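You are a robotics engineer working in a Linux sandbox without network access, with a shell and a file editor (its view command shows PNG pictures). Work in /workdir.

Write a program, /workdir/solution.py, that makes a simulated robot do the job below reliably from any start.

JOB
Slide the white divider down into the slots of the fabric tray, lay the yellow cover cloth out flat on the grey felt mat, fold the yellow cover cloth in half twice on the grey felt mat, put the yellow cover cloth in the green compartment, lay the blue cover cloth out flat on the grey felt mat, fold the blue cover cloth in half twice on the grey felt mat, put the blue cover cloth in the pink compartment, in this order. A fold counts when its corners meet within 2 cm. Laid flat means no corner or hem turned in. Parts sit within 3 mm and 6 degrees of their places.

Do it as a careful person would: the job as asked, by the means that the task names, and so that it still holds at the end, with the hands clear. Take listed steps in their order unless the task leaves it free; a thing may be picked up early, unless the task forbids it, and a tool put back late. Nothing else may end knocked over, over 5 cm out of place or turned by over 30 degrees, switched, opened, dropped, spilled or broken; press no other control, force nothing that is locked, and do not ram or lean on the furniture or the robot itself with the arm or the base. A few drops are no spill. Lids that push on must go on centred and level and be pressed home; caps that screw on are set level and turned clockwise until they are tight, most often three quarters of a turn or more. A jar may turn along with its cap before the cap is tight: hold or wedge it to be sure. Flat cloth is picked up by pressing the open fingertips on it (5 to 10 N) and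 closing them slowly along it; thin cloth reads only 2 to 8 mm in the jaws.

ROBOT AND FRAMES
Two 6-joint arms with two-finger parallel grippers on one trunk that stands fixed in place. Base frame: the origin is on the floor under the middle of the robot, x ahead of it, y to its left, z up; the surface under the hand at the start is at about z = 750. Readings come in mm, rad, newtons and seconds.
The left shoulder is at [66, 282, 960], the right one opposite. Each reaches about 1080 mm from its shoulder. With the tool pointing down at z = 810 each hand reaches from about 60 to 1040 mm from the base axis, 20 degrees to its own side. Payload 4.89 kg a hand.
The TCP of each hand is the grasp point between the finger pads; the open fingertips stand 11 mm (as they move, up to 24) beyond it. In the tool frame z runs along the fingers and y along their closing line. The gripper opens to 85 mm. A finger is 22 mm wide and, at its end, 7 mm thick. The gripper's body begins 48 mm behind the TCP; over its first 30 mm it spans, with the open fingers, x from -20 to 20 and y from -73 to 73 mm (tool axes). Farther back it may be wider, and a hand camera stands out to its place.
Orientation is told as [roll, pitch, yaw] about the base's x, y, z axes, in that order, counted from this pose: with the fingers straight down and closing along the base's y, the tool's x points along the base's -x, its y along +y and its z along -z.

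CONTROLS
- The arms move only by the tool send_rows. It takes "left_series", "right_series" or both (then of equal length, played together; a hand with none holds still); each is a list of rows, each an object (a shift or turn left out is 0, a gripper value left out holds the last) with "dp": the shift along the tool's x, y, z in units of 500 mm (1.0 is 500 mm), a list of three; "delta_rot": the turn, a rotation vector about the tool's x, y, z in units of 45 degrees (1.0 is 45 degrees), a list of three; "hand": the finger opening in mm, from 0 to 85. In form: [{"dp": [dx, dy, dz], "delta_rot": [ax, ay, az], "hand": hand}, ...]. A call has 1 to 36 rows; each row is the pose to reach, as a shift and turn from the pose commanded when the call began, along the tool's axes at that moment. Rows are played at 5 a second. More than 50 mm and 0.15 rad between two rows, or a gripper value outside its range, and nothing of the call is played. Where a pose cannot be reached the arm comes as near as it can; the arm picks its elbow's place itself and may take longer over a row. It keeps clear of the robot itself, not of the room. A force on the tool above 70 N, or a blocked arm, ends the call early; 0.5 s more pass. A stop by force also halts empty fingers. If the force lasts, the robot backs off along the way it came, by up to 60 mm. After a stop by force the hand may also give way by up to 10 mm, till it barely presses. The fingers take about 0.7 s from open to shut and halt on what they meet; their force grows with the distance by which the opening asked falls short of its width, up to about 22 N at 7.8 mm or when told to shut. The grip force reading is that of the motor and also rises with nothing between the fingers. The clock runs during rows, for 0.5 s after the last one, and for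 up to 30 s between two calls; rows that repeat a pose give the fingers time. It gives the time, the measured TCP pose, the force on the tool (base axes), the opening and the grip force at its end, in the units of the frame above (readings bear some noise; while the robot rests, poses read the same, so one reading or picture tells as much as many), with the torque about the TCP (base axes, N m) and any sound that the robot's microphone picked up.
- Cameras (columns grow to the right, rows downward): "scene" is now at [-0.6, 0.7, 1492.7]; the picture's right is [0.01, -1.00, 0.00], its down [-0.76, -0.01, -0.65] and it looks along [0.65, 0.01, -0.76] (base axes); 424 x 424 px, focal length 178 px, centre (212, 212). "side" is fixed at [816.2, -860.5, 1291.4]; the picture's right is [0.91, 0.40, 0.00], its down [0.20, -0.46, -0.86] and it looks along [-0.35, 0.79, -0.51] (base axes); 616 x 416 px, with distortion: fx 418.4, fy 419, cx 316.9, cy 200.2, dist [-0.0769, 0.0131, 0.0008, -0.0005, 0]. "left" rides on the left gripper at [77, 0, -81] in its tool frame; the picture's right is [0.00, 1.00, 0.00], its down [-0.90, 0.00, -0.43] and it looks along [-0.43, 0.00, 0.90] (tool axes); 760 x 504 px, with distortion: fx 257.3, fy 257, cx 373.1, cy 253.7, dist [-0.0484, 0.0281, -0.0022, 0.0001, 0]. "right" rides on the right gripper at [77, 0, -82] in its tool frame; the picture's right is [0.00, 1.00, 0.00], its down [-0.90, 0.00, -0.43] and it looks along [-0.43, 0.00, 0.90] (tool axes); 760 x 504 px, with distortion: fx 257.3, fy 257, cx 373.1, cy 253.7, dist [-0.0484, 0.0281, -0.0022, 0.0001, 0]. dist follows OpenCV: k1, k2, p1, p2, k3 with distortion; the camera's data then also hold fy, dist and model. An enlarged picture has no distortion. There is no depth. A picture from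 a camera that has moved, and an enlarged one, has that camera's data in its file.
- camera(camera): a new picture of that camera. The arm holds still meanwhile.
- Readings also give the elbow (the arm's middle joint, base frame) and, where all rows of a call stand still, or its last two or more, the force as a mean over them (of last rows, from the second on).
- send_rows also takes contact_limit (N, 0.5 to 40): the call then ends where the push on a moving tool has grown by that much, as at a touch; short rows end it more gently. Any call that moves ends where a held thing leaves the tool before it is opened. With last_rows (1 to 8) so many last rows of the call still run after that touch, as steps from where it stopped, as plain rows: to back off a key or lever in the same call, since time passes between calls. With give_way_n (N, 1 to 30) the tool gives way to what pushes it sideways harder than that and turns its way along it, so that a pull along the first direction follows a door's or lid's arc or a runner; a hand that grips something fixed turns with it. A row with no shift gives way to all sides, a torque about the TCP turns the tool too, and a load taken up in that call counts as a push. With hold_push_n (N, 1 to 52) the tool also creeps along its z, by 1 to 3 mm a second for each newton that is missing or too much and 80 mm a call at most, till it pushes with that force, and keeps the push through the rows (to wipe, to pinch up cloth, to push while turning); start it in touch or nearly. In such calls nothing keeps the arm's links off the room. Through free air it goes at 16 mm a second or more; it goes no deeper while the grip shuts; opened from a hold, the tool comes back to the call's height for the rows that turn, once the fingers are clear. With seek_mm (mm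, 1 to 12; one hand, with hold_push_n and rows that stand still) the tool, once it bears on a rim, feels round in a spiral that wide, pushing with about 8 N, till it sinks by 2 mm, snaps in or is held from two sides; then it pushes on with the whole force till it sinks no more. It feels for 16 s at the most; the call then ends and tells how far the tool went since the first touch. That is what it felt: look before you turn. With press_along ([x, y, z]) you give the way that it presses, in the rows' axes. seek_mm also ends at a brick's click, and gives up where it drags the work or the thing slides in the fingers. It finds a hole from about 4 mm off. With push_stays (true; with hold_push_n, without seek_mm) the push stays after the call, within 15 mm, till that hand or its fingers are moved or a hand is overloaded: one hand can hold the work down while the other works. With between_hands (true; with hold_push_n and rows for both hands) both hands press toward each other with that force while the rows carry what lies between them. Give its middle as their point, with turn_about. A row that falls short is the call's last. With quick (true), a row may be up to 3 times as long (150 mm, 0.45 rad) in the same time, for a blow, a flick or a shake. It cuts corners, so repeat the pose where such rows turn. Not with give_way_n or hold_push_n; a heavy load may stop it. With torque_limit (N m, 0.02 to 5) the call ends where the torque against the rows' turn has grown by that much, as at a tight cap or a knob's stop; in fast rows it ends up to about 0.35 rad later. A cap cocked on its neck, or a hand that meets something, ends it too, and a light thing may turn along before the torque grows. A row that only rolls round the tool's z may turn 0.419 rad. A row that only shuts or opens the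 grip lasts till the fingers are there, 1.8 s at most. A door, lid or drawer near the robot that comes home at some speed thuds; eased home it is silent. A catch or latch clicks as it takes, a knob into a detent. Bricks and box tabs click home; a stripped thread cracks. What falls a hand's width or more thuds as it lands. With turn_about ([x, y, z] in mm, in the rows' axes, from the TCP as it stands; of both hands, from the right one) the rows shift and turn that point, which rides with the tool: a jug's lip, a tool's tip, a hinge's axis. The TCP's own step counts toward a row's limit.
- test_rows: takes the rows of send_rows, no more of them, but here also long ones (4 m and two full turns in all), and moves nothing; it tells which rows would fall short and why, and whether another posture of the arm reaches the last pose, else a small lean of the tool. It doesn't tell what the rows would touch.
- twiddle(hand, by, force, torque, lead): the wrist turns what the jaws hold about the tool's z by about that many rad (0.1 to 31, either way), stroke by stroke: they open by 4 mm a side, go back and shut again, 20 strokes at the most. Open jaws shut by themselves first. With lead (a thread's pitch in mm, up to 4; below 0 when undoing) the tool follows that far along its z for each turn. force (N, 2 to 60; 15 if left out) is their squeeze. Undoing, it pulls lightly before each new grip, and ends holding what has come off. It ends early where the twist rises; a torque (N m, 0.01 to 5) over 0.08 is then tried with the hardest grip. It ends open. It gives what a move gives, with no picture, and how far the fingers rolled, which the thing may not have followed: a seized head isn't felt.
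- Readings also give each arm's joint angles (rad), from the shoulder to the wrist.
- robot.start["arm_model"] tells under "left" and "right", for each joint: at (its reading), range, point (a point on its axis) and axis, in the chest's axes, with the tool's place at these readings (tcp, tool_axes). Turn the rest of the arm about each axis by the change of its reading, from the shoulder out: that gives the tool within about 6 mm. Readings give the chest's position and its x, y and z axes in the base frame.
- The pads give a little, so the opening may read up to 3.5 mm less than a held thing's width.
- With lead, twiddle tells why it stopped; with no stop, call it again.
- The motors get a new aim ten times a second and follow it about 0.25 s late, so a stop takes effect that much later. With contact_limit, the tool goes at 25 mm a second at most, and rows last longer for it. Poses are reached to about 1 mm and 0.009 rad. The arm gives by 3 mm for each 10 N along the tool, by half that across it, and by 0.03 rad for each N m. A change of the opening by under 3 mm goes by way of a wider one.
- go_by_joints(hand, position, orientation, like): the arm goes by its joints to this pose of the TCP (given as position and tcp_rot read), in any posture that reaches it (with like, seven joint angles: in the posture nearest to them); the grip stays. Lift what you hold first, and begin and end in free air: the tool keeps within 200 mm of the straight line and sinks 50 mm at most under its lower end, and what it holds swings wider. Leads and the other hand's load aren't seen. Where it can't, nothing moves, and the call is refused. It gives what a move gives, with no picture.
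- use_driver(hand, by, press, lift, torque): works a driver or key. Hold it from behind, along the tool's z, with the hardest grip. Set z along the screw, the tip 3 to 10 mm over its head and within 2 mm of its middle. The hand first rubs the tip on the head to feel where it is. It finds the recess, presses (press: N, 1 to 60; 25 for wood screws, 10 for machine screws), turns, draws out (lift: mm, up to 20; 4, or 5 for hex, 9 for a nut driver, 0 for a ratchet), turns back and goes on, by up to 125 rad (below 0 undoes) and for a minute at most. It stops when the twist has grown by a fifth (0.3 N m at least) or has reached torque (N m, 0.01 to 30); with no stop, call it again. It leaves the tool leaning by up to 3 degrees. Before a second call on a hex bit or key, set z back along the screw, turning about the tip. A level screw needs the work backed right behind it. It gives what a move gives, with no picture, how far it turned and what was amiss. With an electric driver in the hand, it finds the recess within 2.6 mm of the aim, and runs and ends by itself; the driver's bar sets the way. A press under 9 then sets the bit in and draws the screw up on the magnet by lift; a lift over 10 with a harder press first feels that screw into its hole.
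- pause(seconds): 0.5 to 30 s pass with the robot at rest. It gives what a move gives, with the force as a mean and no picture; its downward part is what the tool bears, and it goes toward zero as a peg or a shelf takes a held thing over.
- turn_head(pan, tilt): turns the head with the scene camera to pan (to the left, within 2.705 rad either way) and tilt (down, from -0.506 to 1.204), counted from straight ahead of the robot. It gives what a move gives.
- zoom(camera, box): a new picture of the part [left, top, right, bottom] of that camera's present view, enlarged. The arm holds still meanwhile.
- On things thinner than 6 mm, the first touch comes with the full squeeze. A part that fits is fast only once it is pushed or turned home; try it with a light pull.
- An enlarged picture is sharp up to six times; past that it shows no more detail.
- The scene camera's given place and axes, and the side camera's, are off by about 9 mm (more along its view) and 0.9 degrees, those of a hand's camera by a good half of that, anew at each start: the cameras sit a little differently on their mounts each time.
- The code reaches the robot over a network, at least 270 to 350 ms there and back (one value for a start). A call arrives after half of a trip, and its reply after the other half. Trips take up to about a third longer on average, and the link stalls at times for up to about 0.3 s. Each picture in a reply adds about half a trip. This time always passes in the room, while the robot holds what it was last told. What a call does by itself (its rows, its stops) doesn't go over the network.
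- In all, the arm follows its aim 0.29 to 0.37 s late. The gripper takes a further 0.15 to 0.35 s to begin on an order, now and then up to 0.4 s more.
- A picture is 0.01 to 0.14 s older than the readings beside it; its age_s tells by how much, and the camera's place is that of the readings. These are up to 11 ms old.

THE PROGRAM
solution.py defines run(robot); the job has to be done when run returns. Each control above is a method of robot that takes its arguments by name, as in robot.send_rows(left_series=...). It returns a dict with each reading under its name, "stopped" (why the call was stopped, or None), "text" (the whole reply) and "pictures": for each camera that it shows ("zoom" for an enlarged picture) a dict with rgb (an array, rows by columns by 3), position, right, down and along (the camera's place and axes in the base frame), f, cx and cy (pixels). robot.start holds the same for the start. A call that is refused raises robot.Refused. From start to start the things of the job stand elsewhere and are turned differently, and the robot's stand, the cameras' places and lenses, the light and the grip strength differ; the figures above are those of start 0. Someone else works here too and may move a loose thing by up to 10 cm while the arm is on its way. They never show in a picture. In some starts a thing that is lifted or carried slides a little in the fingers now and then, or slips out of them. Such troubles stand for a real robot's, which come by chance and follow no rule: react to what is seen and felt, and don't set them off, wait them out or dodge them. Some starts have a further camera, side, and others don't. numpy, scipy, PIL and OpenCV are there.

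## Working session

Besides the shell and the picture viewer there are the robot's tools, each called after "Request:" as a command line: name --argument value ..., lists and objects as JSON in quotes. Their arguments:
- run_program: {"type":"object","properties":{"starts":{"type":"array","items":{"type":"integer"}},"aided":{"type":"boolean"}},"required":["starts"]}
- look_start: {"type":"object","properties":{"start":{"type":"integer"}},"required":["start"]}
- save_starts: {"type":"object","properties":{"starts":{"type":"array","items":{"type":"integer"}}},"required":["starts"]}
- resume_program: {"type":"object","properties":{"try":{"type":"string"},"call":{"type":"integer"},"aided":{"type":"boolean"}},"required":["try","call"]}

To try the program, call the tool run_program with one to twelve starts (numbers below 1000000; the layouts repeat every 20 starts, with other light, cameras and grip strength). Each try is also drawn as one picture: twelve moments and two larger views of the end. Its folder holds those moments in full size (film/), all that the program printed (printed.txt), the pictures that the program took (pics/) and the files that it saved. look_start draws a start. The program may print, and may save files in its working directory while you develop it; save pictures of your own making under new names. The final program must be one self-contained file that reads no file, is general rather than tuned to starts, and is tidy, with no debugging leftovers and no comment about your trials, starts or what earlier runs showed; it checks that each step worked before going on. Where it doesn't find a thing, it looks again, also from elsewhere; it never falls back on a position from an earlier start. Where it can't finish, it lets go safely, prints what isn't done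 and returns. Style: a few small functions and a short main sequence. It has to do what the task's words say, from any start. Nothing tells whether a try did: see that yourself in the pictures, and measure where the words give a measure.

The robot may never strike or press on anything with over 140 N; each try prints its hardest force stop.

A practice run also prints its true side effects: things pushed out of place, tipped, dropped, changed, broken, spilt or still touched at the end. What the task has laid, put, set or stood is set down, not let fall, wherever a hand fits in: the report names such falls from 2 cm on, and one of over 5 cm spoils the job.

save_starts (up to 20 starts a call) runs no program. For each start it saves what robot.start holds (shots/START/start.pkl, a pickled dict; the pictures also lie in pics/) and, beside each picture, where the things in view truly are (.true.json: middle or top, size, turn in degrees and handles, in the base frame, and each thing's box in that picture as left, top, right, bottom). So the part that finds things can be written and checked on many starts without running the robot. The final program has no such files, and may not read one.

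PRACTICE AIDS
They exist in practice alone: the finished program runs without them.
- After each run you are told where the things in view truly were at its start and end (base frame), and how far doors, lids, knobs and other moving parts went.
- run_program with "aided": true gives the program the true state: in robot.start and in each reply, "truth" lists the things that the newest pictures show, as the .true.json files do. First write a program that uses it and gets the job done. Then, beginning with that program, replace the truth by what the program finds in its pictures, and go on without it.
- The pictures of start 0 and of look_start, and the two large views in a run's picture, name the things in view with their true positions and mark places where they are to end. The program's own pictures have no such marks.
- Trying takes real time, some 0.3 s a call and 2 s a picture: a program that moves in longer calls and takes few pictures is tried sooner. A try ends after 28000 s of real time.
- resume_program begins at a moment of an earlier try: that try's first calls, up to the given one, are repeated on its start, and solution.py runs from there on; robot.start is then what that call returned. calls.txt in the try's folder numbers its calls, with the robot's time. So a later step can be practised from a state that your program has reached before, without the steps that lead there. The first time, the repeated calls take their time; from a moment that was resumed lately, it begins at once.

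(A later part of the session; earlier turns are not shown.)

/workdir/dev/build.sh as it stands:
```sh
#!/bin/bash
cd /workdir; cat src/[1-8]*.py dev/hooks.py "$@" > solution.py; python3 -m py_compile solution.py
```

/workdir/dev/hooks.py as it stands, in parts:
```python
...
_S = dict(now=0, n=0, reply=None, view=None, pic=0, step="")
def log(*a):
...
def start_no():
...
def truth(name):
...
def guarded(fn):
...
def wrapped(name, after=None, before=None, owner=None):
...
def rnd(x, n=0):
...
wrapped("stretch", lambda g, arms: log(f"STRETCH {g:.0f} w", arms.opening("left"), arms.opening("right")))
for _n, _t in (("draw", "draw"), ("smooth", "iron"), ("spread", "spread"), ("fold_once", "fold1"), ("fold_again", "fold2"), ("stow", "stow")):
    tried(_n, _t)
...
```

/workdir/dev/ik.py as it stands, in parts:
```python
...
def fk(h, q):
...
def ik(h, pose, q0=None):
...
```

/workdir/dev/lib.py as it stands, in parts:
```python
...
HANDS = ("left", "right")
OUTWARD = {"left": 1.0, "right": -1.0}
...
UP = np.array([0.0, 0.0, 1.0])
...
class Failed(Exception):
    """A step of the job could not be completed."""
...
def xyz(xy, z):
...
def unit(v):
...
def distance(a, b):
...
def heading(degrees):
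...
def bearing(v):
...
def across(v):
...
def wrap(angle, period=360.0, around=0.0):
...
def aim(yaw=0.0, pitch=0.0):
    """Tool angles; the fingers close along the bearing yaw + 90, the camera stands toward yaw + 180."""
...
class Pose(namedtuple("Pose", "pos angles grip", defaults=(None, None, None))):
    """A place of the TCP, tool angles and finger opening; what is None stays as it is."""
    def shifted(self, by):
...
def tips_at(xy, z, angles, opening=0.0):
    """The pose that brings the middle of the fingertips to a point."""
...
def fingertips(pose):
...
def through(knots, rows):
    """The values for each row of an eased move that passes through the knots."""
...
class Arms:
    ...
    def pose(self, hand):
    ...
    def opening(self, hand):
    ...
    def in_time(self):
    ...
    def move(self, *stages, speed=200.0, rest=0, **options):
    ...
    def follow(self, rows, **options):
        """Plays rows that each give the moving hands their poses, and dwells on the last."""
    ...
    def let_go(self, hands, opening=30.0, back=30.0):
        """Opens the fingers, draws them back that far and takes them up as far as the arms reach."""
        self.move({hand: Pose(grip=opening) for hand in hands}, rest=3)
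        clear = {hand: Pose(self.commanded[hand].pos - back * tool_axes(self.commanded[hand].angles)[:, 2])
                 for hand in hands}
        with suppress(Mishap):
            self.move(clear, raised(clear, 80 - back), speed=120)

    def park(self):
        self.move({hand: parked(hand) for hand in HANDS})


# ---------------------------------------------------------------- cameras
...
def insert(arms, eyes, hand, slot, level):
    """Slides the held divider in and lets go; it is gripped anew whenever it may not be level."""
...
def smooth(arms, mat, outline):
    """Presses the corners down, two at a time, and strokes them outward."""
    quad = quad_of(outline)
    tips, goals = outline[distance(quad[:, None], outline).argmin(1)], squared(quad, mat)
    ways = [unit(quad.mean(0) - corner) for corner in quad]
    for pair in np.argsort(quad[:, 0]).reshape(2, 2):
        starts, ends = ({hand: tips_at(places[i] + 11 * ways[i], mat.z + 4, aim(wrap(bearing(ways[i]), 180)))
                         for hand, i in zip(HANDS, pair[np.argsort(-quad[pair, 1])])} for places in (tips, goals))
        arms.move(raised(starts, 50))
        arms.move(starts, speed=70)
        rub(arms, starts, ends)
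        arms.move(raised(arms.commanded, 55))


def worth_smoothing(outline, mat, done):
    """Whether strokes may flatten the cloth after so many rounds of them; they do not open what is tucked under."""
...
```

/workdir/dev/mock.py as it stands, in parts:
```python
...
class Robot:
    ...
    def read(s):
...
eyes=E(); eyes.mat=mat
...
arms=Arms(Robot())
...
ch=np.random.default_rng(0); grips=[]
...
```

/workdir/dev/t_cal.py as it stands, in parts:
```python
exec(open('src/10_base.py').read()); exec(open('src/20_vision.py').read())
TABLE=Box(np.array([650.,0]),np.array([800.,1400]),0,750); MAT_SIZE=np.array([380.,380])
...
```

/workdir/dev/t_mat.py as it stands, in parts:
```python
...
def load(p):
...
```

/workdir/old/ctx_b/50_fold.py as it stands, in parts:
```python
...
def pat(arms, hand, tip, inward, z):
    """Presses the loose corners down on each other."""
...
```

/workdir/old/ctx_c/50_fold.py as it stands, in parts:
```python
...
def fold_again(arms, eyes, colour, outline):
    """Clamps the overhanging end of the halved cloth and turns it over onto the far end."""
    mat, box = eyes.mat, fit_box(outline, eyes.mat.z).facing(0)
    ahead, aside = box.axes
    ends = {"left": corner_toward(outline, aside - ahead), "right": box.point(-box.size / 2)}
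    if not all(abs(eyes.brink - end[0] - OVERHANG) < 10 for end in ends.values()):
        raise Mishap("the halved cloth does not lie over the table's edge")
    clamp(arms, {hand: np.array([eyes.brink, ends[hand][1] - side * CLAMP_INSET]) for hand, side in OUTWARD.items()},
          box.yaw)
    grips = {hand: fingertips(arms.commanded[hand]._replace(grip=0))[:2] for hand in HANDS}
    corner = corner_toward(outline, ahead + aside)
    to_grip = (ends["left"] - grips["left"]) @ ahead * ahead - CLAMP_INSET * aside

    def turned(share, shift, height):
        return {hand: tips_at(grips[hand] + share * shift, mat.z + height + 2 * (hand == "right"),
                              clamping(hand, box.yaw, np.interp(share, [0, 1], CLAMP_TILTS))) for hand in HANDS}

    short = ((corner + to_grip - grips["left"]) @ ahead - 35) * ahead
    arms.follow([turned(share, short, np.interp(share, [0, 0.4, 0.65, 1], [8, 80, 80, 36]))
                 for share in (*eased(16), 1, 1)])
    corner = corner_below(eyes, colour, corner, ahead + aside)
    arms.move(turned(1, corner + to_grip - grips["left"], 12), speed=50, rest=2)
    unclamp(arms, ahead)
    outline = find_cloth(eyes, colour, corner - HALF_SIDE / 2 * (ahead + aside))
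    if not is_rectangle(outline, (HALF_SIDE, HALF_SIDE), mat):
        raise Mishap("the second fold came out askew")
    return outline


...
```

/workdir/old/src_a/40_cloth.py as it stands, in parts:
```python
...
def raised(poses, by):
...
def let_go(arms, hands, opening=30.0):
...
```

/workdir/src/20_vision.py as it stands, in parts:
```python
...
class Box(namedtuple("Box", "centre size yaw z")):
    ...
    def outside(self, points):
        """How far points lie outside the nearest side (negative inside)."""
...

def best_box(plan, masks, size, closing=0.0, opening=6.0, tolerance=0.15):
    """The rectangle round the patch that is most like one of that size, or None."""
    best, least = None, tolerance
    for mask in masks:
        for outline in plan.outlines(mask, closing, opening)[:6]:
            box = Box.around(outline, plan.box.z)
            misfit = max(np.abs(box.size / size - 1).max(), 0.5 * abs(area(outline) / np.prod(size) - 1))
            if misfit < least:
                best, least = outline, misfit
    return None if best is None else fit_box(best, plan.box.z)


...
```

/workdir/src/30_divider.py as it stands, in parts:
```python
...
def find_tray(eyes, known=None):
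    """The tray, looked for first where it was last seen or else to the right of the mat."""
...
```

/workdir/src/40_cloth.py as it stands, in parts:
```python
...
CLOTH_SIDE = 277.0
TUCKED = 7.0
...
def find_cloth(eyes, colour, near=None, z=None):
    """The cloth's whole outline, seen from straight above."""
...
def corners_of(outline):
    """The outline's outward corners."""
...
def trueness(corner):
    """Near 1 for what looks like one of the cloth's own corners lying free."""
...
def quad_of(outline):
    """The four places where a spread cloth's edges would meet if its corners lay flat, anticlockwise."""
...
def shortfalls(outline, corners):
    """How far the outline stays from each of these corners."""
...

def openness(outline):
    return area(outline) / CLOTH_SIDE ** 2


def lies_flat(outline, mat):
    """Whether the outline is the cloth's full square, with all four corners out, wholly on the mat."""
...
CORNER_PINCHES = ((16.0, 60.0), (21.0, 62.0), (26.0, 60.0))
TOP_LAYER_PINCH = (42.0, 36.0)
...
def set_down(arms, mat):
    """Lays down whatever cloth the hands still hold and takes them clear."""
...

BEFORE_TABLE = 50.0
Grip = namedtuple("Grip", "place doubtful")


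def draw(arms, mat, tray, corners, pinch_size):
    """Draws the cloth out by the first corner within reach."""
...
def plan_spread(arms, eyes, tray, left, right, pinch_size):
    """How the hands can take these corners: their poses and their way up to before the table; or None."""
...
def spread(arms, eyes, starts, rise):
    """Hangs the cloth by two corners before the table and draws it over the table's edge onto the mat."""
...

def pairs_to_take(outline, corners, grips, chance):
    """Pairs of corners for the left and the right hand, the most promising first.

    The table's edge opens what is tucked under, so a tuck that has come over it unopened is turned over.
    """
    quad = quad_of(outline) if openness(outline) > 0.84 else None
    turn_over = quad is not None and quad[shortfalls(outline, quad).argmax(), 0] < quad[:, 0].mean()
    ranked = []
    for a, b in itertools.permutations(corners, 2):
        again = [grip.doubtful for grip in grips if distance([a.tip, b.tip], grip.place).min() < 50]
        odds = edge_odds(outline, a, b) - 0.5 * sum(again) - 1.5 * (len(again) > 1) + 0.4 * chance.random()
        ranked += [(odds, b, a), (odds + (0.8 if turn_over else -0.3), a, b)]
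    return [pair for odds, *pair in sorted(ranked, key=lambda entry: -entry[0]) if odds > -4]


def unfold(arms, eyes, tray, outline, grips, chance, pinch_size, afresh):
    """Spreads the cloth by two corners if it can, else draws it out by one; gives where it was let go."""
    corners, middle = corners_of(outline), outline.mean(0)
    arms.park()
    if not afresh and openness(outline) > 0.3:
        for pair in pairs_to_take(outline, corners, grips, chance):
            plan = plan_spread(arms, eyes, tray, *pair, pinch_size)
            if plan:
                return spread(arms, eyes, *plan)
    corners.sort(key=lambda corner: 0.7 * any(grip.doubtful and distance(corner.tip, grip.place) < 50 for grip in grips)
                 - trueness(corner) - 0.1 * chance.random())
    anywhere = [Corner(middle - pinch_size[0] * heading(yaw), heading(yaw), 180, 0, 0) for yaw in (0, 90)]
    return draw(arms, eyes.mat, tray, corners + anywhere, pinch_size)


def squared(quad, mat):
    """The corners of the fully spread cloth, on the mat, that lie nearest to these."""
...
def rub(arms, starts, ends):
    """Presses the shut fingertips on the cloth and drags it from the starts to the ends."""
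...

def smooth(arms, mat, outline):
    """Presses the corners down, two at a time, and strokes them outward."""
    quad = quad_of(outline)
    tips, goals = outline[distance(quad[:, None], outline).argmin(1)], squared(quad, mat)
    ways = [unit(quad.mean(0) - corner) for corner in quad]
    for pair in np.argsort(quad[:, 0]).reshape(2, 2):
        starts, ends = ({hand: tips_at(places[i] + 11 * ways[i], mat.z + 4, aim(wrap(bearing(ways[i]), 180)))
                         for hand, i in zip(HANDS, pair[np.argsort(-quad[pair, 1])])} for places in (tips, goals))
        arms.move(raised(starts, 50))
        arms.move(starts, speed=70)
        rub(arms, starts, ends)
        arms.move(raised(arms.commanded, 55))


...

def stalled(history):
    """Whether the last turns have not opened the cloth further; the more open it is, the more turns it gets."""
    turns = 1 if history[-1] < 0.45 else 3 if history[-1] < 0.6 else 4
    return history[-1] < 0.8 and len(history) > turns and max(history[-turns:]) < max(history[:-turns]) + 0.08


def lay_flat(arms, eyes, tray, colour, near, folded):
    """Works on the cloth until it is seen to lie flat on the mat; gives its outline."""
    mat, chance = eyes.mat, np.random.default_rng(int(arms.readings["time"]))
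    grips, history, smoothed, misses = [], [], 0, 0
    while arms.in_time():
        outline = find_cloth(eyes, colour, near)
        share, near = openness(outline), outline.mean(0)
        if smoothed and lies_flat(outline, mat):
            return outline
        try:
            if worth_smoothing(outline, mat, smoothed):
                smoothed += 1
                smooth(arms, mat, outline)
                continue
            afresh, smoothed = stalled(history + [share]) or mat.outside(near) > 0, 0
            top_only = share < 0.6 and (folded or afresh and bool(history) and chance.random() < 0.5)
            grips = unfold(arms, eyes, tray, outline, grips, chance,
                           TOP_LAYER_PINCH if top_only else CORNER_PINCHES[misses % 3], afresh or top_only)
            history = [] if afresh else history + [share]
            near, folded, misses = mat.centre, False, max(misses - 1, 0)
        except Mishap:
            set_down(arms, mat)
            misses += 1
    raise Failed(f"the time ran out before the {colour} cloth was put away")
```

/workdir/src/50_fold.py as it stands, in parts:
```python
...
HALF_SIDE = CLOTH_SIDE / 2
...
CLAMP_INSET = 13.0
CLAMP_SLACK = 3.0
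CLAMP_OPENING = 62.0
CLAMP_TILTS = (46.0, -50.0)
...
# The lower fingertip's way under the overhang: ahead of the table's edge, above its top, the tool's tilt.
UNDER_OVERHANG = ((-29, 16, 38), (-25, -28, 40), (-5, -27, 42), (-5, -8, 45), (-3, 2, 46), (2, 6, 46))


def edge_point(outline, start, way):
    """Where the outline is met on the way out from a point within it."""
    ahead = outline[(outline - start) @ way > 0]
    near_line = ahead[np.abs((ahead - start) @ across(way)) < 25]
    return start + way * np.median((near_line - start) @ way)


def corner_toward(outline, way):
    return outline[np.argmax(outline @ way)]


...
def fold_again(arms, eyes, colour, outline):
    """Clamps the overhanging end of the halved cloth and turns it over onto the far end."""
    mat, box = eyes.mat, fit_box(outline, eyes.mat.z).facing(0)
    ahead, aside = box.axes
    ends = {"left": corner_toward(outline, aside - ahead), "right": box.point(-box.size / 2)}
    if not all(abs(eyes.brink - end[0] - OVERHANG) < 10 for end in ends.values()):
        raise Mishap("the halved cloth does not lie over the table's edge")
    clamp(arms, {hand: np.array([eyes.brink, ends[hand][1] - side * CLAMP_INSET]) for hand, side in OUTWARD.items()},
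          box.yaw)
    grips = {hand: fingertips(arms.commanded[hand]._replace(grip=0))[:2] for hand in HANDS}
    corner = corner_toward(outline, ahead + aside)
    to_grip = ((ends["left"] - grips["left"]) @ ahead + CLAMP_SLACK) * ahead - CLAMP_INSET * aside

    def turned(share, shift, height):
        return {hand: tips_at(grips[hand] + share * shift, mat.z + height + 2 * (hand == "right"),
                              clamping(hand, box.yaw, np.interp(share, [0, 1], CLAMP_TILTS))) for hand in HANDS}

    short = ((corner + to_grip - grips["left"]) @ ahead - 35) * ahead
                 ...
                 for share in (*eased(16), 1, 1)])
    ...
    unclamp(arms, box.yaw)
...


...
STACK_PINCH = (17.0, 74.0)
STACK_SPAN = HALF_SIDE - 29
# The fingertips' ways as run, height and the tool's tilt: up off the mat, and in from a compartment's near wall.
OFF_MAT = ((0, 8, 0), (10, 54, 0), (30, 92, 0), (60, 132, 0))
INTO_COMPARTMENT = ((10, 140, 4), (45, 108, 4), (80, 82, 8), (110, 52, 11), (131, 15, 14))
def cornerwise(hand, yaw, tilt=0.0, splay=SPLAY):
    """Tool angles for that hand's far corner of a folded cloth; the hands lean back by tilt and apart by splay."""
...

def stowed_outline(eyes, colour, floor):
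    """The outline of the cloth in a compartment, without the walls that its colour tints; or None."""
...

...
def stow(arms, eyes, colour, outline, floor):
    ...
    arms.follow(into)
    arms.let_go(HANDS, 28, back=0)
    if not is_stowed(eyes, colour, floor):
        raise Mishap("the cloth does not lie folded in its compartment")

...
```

```bash
cd /workdir; python3 - <<'E'
p='src/20_vision.py'; s=open(p).read()
s=s.replace('closing=0.0, opening=6.0, tolerance=0.15):','closing=0.0, tolerance=0.15, opening=6.0):')
open(p,'w').write(s)

p='src/40_cloth.py'; s=open(p).read()
s=s.replace('''BEFORE_TABLE = 50.0
''','''BEFORE_TABLE = 50.0
BRUSH_INSET = 53.0
# The way of a brushing fingertip from where it touched the cloth, as run and rise.
BRUSH_STROKE = ((0, 2), (14, 2), (28, 2), (34, 6.5), (42, 9.5), (54, 9.5), (77, 4))
''')
s=s.replace('def pairs_to_take(outline, corners, grips, chance):','def pairs_to_take(outline, corners, grips, whim):')
s=s.replace('''- 1.5 * (len(again) > 1) + 0.4 * chance.random()
        ranked += [(odds, b, a), (odds + (0.8 if turn_over else -0.3), a, b)]
    return [pair for odds, *pair in sorted(ranked, key=lambda entry: -entry[0]) if odds > -4]''','''- 1.5 * (len(again) > 1)
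        if odds > -4.2:
            ranked += [(odds + whim(), b, a), (odds + whim() + (0.8 if turn_over else -0.3), a, b)]
    return [pair for _, *pair in sorted(ranked, key=lambda entry: -entry[0])]''')
s=s.replace('def unfold(arms, eyes, tray, outline, grips, chance, pinch_size, afresh):','def unfold(arms, eyes, tray, outline, grips, whim, pinch_size, afresh):')
s=s.replace('pairs_to_take(outline, corners, grips, chance):','pairs_to_take(outline, corners, grips, whim):')
s=s.replace('- trueness(corner) - 0.1 * chance.random())','- trueness(corner) - 0.3 * whim())')
a=s.index('def smooth(arms, mat, outline):'); b=s.index('def stalled(history):')
s=s[:a]+'''def corner_pairs(quad):
    """The near and the far corners' numbers, for each hand the one on its side."""
    return [dict(zip(HANDS, pair[np.argsort(-quad[pair, 1])])) for pair in np.argsort(quad[:, 0]).reshape(2, 2)]


def stroking(xy, way, mat):
    return tips_at(xy, mat.z + 4, aim(wrap(bearing(way), 180)))


def smooth(arms, mat, outline):
    """Presses the corners down, two at a time, and strokes them outward."""
    quad = quad_of(outline)
    tips, goals = outline[distance(quad[:, None], outline).argmin(1)], squared(quad, mat)
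    ways = [unit(quad.mean(0) - corner) for corner in quad]
    for pair in corner_pairs(quad):
        starts, ends = ({hand: stroking(places[i] + 11 * ways[i], ways[i], mat) for hand, i in pair.items()}
                        for places in (tips, goals))
        arms.move(raised(starts, 50))
        arms.move(starts, speed=70)
        rub(arms, starts, ends)
        arms.move(raised(arms.commanded, 55))


def turned_in(outline):
    """Places on the outline, with their ways outward, where the far hem or else corners may lie turned in."""
    quad = quad_of(outline)
    near, far = corner_pairs(quad)
    if max(distance(quad[near[hand]], quad[far[hand]]) for hand in HANDS) < CLOTH_SIDE - 18:
        left, right = quad[far["left"]], quad[far["right"]]
        way = across(unit(right - left))
        return [{hand: (edge_point(outline, right + share * (left - right) - 60 * way, way), way)
                 for hand, share in zip(HANDS, shares)} for shares in ((0.9, 0.3), (0.7, 0.1))]
    tips = outline[distance(quad[:, None], outline).argmin(1)]
    return [{hand: (tips[i], unit(quad[i] - quad.mean(0))) for hand, i in pair.items()}
            for pair in (near, far) if distance(tips, quad)[list(pair.values())].max() > TUCKED]


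def brush(arms, mat, outline):
    """Skims outward over the cloth's rim with the shut fingertips, which turns out what lies turned in on top."""
    for places in turned_in(outline):
        starts = {hand: stroking(xy - BRUSH_INSET * way, way, mat) for hand, (xy, way) in places.items()}
        arms.move(raised(starts, 50))
        arms.move(starts, speed=70)
        rub(arms, starts, starts)
        arms.follow([{hand: arms.commanded[hand].shifted(xyz(run * way, rise)) for hand, (_, way) in places.items()}
                     for run, rise in through(BRUSH_STROKE, 12)])
        arms.move(raised(arms.commanded, 50))


def touch_up(outline, mat, done):
    """The strokes that may yet flatten the cloth after those done, or None; they do not open what is tucked under."""
    if openness(outline) < 0.82 or mat.outside(outline).max() > 8:
        return None
    quad = quad_of(outline)
    missing, ironed = shortfalls(outline, quad), done.count(smooth)
    if done.count(brush) < 2 + (ironed > 0) and missing.max() < 30 and turned_in(outline):
        return brush
    if ironed == 0:
        return smooth if openness(outline) > 0.86 and missing[np.argsort(quad[:, 0])[:2]].max() < 13 else None
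    return smooth if openness(outline) > 0.95 and ironed < 4 and missing.max() < (13 if ironed < 2 else 9) else None


'''+s[b:]
a=s.index('def lay_flat(')
s=s[:a]+'''def lay_flat(arms, eyes, tray, colour, near, folded):
    """Works on the cloth until it is seen to lie flat on the mat; gives its outline."""
    mat, chance = eyes.mat, np.random.default_rng(int(arms.readings["time"]))
    grips, history, done, misses = [], [], [], 0

    def whim():
        """A random share in the choice of corners; it grows while the cloth stays nearly flat but not flat."""
        return chance.random() * (0.3 + 0.8 * sum(share > 0.8 for share in history))

    while arms.in_time():
        outline = find_cloth(eyes, colour, near)
        share, near = openness(outline), outline.mean(0)
        if done[-1:] == [smooth] and lies_flat(outline, mat):
            return outline
        try:
            if strokes := touch_up(outline, mat, done):
                done.append(strokes)
                strokes(arms, mat, outline)
                continue
            afresh, done = stalled(history + [share]) or mat.outside(near) > 0, []
            top_only = share < 0.6 and (folded or afresh and bool(history) and chance.random() < 0.5)
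            grips = unfold(arms, eyes, tray, outline, grips, whim,
                           TOP_LAYER_PINCH if top_only else CORNER_PINCHES[misses % 3], afresh or top_only)
            history = [] if afresh else history + [share]
            near, folded, misses = mat.centre, False, max(misses - 1, 0)
        except Mishap:
            set_down(arms, mat)
            misses += 1
    raise Failed(f"the time ran out before the {colour} cloth was put away")
'''
f='src/50_fold.py'; t=open(f).read()
a=t.index('def edge_point('); b=t.index('def corner_toward(')
ep=t[a:b]; t=t[:a]+t[b:]
s=s.replace('def openness(outline):',ep+'def openness(outline):')
open(p,'w').write(s)
t=t.replace('CLAMP_SLACK = 3.0\n','')
t=t.replace('''(-5, -8, 45), (-3, 2, 46), (2, 6, 46))''','''(-5, -10, 45), (-5, 1, 46))''')
t=t.replace('''to_grip = ((ends["left"] - grips["left"]) @ ahead + CLAMP_SLACK) * ahead''','''to_grip = (ends["left"] - grips["left"]) @ ahead * ahead''')
t=t.replace('''def stowed_outline(''','''def pat(arms, floor):
    """Presses down the corners that the left hand has just let go, as the pinch leaves them standing up."""
    place, way = fingertips(arms.commanded["left"]._replace(grip=28))[:2], heading(floor.yaw + 45)
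    start, end = (tips_at(place + run * way, floor.z + 12, cornerwise("left", floor.yaw, INTO_COMPARTMENT[-1][2], 0))
                  for run in PAT_RUNS)
    arms.move({"left": Pose(grip=0), "right": arms.commanded["right"].shifted([0, -90, 40])},
              {"left": start.shifted(xyz(-14 * way, 40))})
    arms.move({"left": start}, speed=50)
    rub(arms, {"left": start}, {"left": end})
    arms.move({"left": arms.commanded["left"].shifted(80 * UP)}, speed=120)


def stowed_outline(''')
t=t.replace('''    arms.let_go(HANDS, 28, back=0)
''','''    arms.let_go(HANDS, 28, back=0)
    pat(arms, floor)
''')
t=t.replace('''STACK_SPAN = HALF_SIDE - 29
''','''STACK_SPAN = HALF_SIDE - 29
PAT_RUNS = (0.0, 0.0)
''')
open(f,'w').write(t)
E
cat > dev/b3.py <<'E'

LIMIT = 520
FORCED = (47, 50, 49, 33)
if start_no() % 2:
    CLOTHS = dict(reversed(CLOTHS.items()))
if start_no() % 4 >= 2:
    PAT_RUNS = (-4.0, 3.0)
fit_divider = lambda arms, eyes: find_tray(eyes)


def _probe(tag):
    def f(r, arms, *a, **k):
        arms.robot.camera(camera="scene"); t = truth(_S["colour"])
        tip = fingertips(arms.pose("left")._replace(grip=0))
        if t:
            tc = np.array(t["own_corners"]); tc = tc[np.argsort(tc[:, 2])]
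            log("PROBE", tag, rnd(tip - [0, 0, 750]), rnd(tc - tip), "w", arms.opening("left"), arms.opening("right"), f"S{distance(tc[:, None], tc).max():.0f}")
    return f


wrapped("clamp", _probe("clamp"))
wrapped("unclamp", before=lambda arms, *a: _probe("landed")(None, arms))
wrapped("take_corners", _probe("corners"))
wrapped("pat", before=lambda arms, *a: _probe("released")(None, arms))
wrapped("rub", lambda r, arms, a, b: a is b and log("TOUCH", [round(fingertips(arms.pose(h)._replace(grip=0))[2], 1) for h in a], [arms.readings[h + "_contact_force"][2] for h in a]))
if start_no() in FORCED:
    def put_away(arms, eyes, tray, colour, compartment):
        near = None
        while True:
            outline = lay_flat(arms, eyes, tray, colour, near, False); near = eyes.mat.centre
            cs = sorted(sorted(corners_of(outline), key=lambda c: -trueness(c))[:4], key=lambda c: c.tip[0])[:2]
            arms.park()
            try:
                spread(arms, eyes, *plan_spread(arms, eyes, tray, *sorted(cs, key=lambda c: -c.tip[1]), CORNER_PINCHES[0]))
            except Mishap:
                set_down(arms, eyes.mat)
            _S["forced"] = True


def _enough(r, *a):
    if _S["now"] > 330:
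        raise Failed("dev: one cloth is enough")


wrapped("put_away", _enough)
run = guarded(run)
E
sed -i 's/("smooth", "iron"), /("smooth", "iron"), ("brush", "brush"), /' dev/hooks.py; grep -n "def find_tray" -A8 src/30_divider.py; cat dev/mock.py | head -70; cat dev/brief.py
```

```text
39:def find_tray(eyes, known=None):
40-    """The tray, looked for first where it was last seen or else to the right of the mat."""
41-    return eyes.measure("tray", lambda view: tray_in(view, TABLE, 2.0, 0.25, known),
42-                        lambda view, near: tray_in(view, square(near, 480, FLOOR_Z), 0.7, 0.05, known),
43-                        140, eyes.mat.point([0, -300]), known)
44-
45-
46-def stand_in(view, tray, region, step, tolerance):
47-    """The patch of wood, with bare table or the tray all round it, that is most like the stand."""
import sys, glob, pickle; sys.path.insert(0,'dev')
import lib
from lib import *
class Robot:
    class Refused(Exception): pass
    def __init__(s):
        s.p={h:parked(h).pos.copy() for h in HANDS}; s.R={h:tool_axes(aim()) for h in HANDS}; s.w={h:85. for h in HANDS}; s.t=0; s.start=s.read()
    def read(s):
        d=dict(stopped=None,text='',time=s.t)
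        for h in HANDS:
            d[h+'_position']=s.p[h].tolist(); d[h+'_tcp_rot']=Rotation.from_matrix(s.R[h]@FINGERS_DOWN).as_euler('xyz').tolist(); d[h+'_grip_width']=max(s.w[h],2.5); d[h+'_grasp_force']=0
        return d
    def send_rows(s,**k):
        for h in HANDS:
            rows=k.get(h+'_series')
            if not rows: continue
            assert 1<=len(rows)<=36
            lp,lr=np.zeros(3),Rotation.identity()
            for r in rows:
                dp=500*np.array(r['dp']); dr=Rotation.from_rotvec(np.pi/4*np.array(r['delta_rot']))
                a,b=np.linalg.norm(dp-lp),(lr.inv()*dr).magnitude()
                assert a<=50 and b<=0.15,(a,b)
                lp,lr=dp,dr
                if 'hand' in r: assert 0<=r['hand']<=85; s.w[h]=r['hand']
            s.p[h]=s.p[h]+s.R[h]@lp; s.R[h]=s.R[h]@lr.as_matrix(); n=len(rows)
        s.t+=n/5+.9
        return s.read()
    def test_rows(s,**k): return dict(text='ok')
mat=Box(np.array([625.,-15]),MAT_SIZE,0.,753); tray=Box(np.array([633.,-315]),TRAY_SIZE,0.,FLOOR_Z)
class E: pass
eyes=E(); eyes.mat=mat
def rect(c,a,b):
    q=Box(np.array(c,float),np.array([a,b],float),2.,0).corners; q=np.vstack([q,q[:1]])
    return np.vstack([np.linspace(q[i],q[i+1],int(distance(q[i],q[i+1])),endpoint=False) for i in range(4)])
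arms=Arms(Robot())
eyes.brink=405.
outs=[pickle.load(open(f,'rb')) for f in sorted(glob.glob('runs/093_start3[14]/v*.pkl'))[:60]]
print(len(outs))
ch=np.random.default_rng(0); grips=[]
for d in outs:
    o=d['o']; arms.park(); arms.let_go(HANDS)
    lies_flat(o,mat)
    if worth_smoothing(o,mat,0): smooth(arms,mat,o)
    else: t=arms.robot.t; grips=unfold(arms,eyes,tray,o,grips,ch,CORNER_PINCHES[0],False)
print('spread',arms.robot.t-t)
seq=[rect([528,-20],277,139),rect([596,-20],140,141),rect([723,-315],140,141)]
lib.find_cloth=lambda *a,**k: seq.pop(0)
lib.stowed_outline=lambda *a,**k: seq.pop(0)
lib.corner_below=lambda e,c,near,way: near
t=arms.robot.t
o=fold_once(arms,eyes,'yellow',rect([625,-15],277,277)); print(arms.robot.t-t)
o=retried(fold_again,arms,eyes,'yellow',o); print(arms.robot.t-t)
retried(stow,arms,eyes,'yellow',o,floor_of(tray,'green')); print(arms.robot.t-t)
arms.move({h:Pose(grip=0) for h in HANDS}); set_down(arms,mat); give_up(arms)
ds=[Box(np.array([620.,-290]),np.array([174.,46]),80.,765),Box(np.array([625.,-15]),np.array([174.,46]),2.,765)]
lib.find_divider=lambda *a: ds.pop(0)
Arms.holds=lambda s,h: False
take_fallen(arms,eyes,'right',tray,tray.centre); lib.held_offset=lambda *a: np.zeros(2)
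insert(arms,eyes,'right',slot_of(tray,mat),False)
print('ok')
import sys, re, glob
for d in sorted(glob.glob(f'runs/{sys.argv[1]}_start*')):
    if len(sys.argv)>2 and d.split('start')[1] not in sys.argv[2:]: continue
    out=[]
    for l in open(d+'/log.txt'):
        m=re.search(r'SEEN v(\d+) (\w+) after (\w*) A=([\d.]+)(.*)',l)
        if m:
            v,c,st,A,rest=m.groups(); A=int(float(A)*100+.5)
            if st=='start': out.append(f'\n  {l[:5].strip()}s {c[0]} v{v}:{A}')
            elif st in('draw','spread','iron'):
                sh=re.search(r'sh\[([\d,]+)\]',rest)
                out.append(f'{st[0]}{A}'+(f"/{max(map(int,sh.group(1).split(',')))}" if sh and A>88 else ''))
            else:
                g=re.search(r'GAPS (\S+)|SPREAD (\d+) flat(\d+)',rest); a=re.search(r'around(\S+) short(\S+)',rest)
                out.append(f'{st}(v{v} {a.group(1)+a.group(2) if a else A} {g.group(0).replace("SPREAD ","S").replace("GAPS ","G") if g else ""})')
        elif 'MISHAP' in l: out.append('!'+l.split('MISHAP')[1].split(' w ')[0].strip().replace('a pinch did not take','miss').replace('a grip was lost','lost')[:38]+'!')
        elif 'FLAT' in l: out.append('FLAT')
    print(d[9:],' '.join(out))
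```

```bash
cd /workdir; python3 - <<'E'
p='src/40_cloth.py'; s=open(p).read()
s=s.replace('''    if done.count(brush) < 2 + (ironed > 0) and missing.max() < 30 and turned_in(outline):''','''    if done[-1:] != [brush] and ironed < 3 and missing.max() < 30 and turned_in(outline):''')
open(p,'w').write(s)
f='src/50_fold.py'; t=open(f).read()
t=t.replace('''cornerwise("left", floor.yaw, INTO_COMPARTMENT[-1][2], 0))''','''cornerwise("left", floor.yaw, 17))''')
t=t.replace('''    arms.move({"left": Pose(grip=0), "right": arms.commanded["right"].shifted([0, -90, 40])},
              {"left": start.shifted(xyz(-14 * way, 40))})
    arms.move({"left": start}, speed=50)
    rub(arms, {"left": start}, {"left": end})
    arms.move({"left": arms.commanded["left"].shifted(80 * UP)}, speed=120)
''','''    with suppress(Mishap):
        arms.move({"left": Pose(grip=0), "right": arms.commanded["right"].shifted([0, -90, 40])},
                  {"left": start.shifted(xyz(-12 * way, 36))}, rest=2)
        arms.move({"left": start}, speed=50)
        rub(arms, {"left": start}, {"left": end})
    arms.let_go(["left"], 0)
''')
open(f,'w').write(t)
p='dev/mock.py'; s=open(p).read()
s=s.replace("    if worth_smoothing(o,mat,0): smooth(arms,mat,o)","    if (st:=touch_up(o,mat,[])): t=arms.robot.t; st(arms,mat,o); print(st.__name__,arms.robot.t-t)")
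s=s.replace("grips,ch,CORNER","grips,ch.random,CORNER")
s=s.replace("runs/093_start3[14]/v*.pkl","runs/125_start4[79]/v*.pkl")
open(p,'w').write(s)
p='dev/brief.py'; s=open(p).read()
s=s.replace("('draw','spread','iron')","('draw','spread','iron','brush')")
open(p,'w').write(s)
E
cat src/*.py > dev/lib.py; python3 dev/mock.py | tr '\n' ';'; echo; cat dev/ik.py | head -50; python3 - <<'E'
import sys,pickle; sys.path.insert(0,'dev')
from lib import *
for f in ('runs/125_start47/v06.pkl','runs/125_start49/v09.pkl'):
    o=pickle.load(open(f,'rb'))['o']; print(quad_of(o).round()); 
    for p in turned_in(o): print({h:(a.round(),b.round(2)) for h,(a,b) in p.items()})
E
```

```text
28;brush 23.80000000000001;brush 23.80000000000001;brush 23.80000000000001;brush 23.80000000000001;brush 23.799999999999955;brush 23.799999999999955;brush 23.799999999999955;brush 23.799999999999955;brush 23.799999999999955;brush 23.799999999999955;brush 23.799999999999955;smooth 19.199999999999818;smooth 18.799999999999955;brush 12.699999999999932;brush 12.699999999999932;brush 12.699999999999932;brush 12.699999999999932;brush 12.699999999999932;brush 23.799999999999955;spread 23.799999999999955;24.999999999999886;51.09999999999991;101.29999999999984;ok;
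import pickle, sys
sys.path.insert(0, '/workdir/dev')
from lib import *
M = pickle.load(open('/workdir/shots/0/start.pkl','rb'))['arm_model']
def fk(h, q):
    m = M[h]; P = np.array(m['point'] + [m['tcp']], float); A = np.array(m['axis'], float); R = np.array(m['tool_axes'], float).T
    for i in range(7):
        if i == 2: continue
        r = Rotation.from_rotvec(unit(A[i]) * (q[i] - m['at'][i])).as_matrix()
        P[i+1:] = (P[i+1:] - P[i]) @ r.T + P[i]; A[i+1:] = A[i+1:] @ r.T; R = r @ R
    return P + [0, 0, 960], R, A
def ik(h, pose, q0=None):
    q0 = np.array(M[h]['at'] if q0 is None else q0)
    def f(q):
        P, R, _ = fk(h, q)
        return np.r_[(P[-1] - pose.pos) / 200, Rotation.from_matrix(R @ tool_axes(pose.angles).T).as_rotvec(), 1e-4 * (q - q0)]
    return least_squares(f, q0).x
def show(h, poses):
    q = None
    for p in poses: q = ik(h, p, q)
    P, R, A = fk(h, q)
    print(h[0], np.round(q, 2), 'elbow', P[3].round(), 'w1', P[4].round(), 'w2', P[5].round(), 'wc', (P[7] - 242 * R[:, 2]).round(), 'tcp', P[7].round())
def flip_poses(h, xy, z, lean, splay, tilt):
    a = tilted(aim(-135 * OUTWARD[h], lean), OUTWARD[h] * heading(90), splay)
    return [tips_at(xy, z, aim(-45 * OUTWARD[h] * k)) for k in (1, 2)] + [tips_at(xy, z, tilted(a, heading(180), t)) for t in np.linspace(0, tilt, 5)]
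if __name__ == '__main__':
    print('067 end'); show('left', flip_poses('left', (520, 1), 782, 0, 0, 65)); show('right', flip_poses('right', (525, -113), 782, -15, 12, 65))
    print('069 stop'); show('left', flip_poses('left', (573, 0), 833, 0, 18, 70)); show('right', flip_poses('right', (577, -105), 833, -8, 0, 70))
    print('wish'); show('left', flip_poses('left', (560, 0), 782, 0, 0, 65)); show('left', flip_poses('left', (560, 0), 782, 0, -10, 70)); show('right', flip_poses('right', (560, -113), 782, -15, 12, 65))
[[ 782. -154.]
 [ 780.  113.]
 [ 536.  117.]
 [ 534. -163.]]
{'left': (array([780.,  86.]), array([1.  , 0.01])), 'right': (array([780., -74.]), array([1.  , 0.01]))}
{'left': (array([779.,  33.]), array([1.  , 0.01])), 'right': (array([ 781., -127.]), array([1.  , 0.01]))}
[[ 758.  130.]
 [ 487.  136.]
 [ 482. -143.]
 [ 764. -144.]]
{'left': (array([758., 118.]), array([0.71, 0.71])), 'right': (array([ 762., -143.]), array([ 0.71, -0.7 ]))}
```

```bash
cd /workdir; python3 - <<'E'
p='src/40_cloth.py'; s=open(p).read()
s=s.replace('BRUSH_INSET = 53.0','BRUSH_INSET = 50.0')
s=s.replace('''def stroking(xy, way, mat):
    return tips_at(xy, mat.z + 4, aim(wrap(bearing(way), 180)))


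''','')
s=s.replace('''{hand: stroking(places[i] + 11 * ways[i], ways[i], mat) for hand, i in pair.items()}
                        for places in (tips, goals))''','''{hand: tips_at(places[i] + 11 * ways[i], mat.z + 4, aim(wrap(bearing(ways[i]), 180)))
                         for hand, i in pair.items()} for places in (tips, goals))''')
s=s.replace('''starts = {hand: stroking(xy - BRUSH_INSET * way, way, mat) for hand, (xy, way) in places.items()}''','''starts = {hand: tips_at(xy - BRUSH_INSET * way, mat.z + 4, aim(wrap(bearing(way), 90, -55 * OUTWARD[hand])))
                  for hand, (xy, way) in places.items()}''')
open(p,'w').write(s)
E
cat src/*.py > dev/lib.py; python3 dev/mock.py | tail -4 | tr '\n' ';'; python3 - <<'E'
import sys; sys.path.insert(0,'dev')
from ik import *
def res(h,p,q=None):
    q=ik(h,p,q); P,R,_=fk(h,q); return q,round(float(distance(P[-1],p.pos)),1)
q=None
for k in (0.3,0.6,1): q,e=res('left',tips_at((650,-100),830,cornerwise('left',0,0)*k),q)
for xy,z,t in (((767,-259),772,14),((759,-267),805,17),((767,-259),769,17),((767,-259),850,17)):
    q,e=res('left',tips_at(xy,z,cornerwise('left',0,t)),q); print(xy,z,t,e,q.round(2))
E
dev/build.sh dev/b3.py; python3 -c "import py_compile; py_compile.compile('solution.py')"
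```

```text
25.59999999999991;51.69999999999993;101.89999999999986;ok;(767, -259) 772 14 0.0 [ 0.62  1.3  -0.    0.47  2.08  1.55 -1.75]
(759, -267) 805 17 0.0 [ 0.65  1.24 -0.    0.53  2.12  1.59 -1.74]
(767, -259) 769 17 0.0 [ 0.63  1.28  0.    0.55  2.18  1.59 -1.76]
(767, -259) 850 17 0.0 [ 0.63  1.2   0.    0.49  2.04  1.59 -1.76]
```

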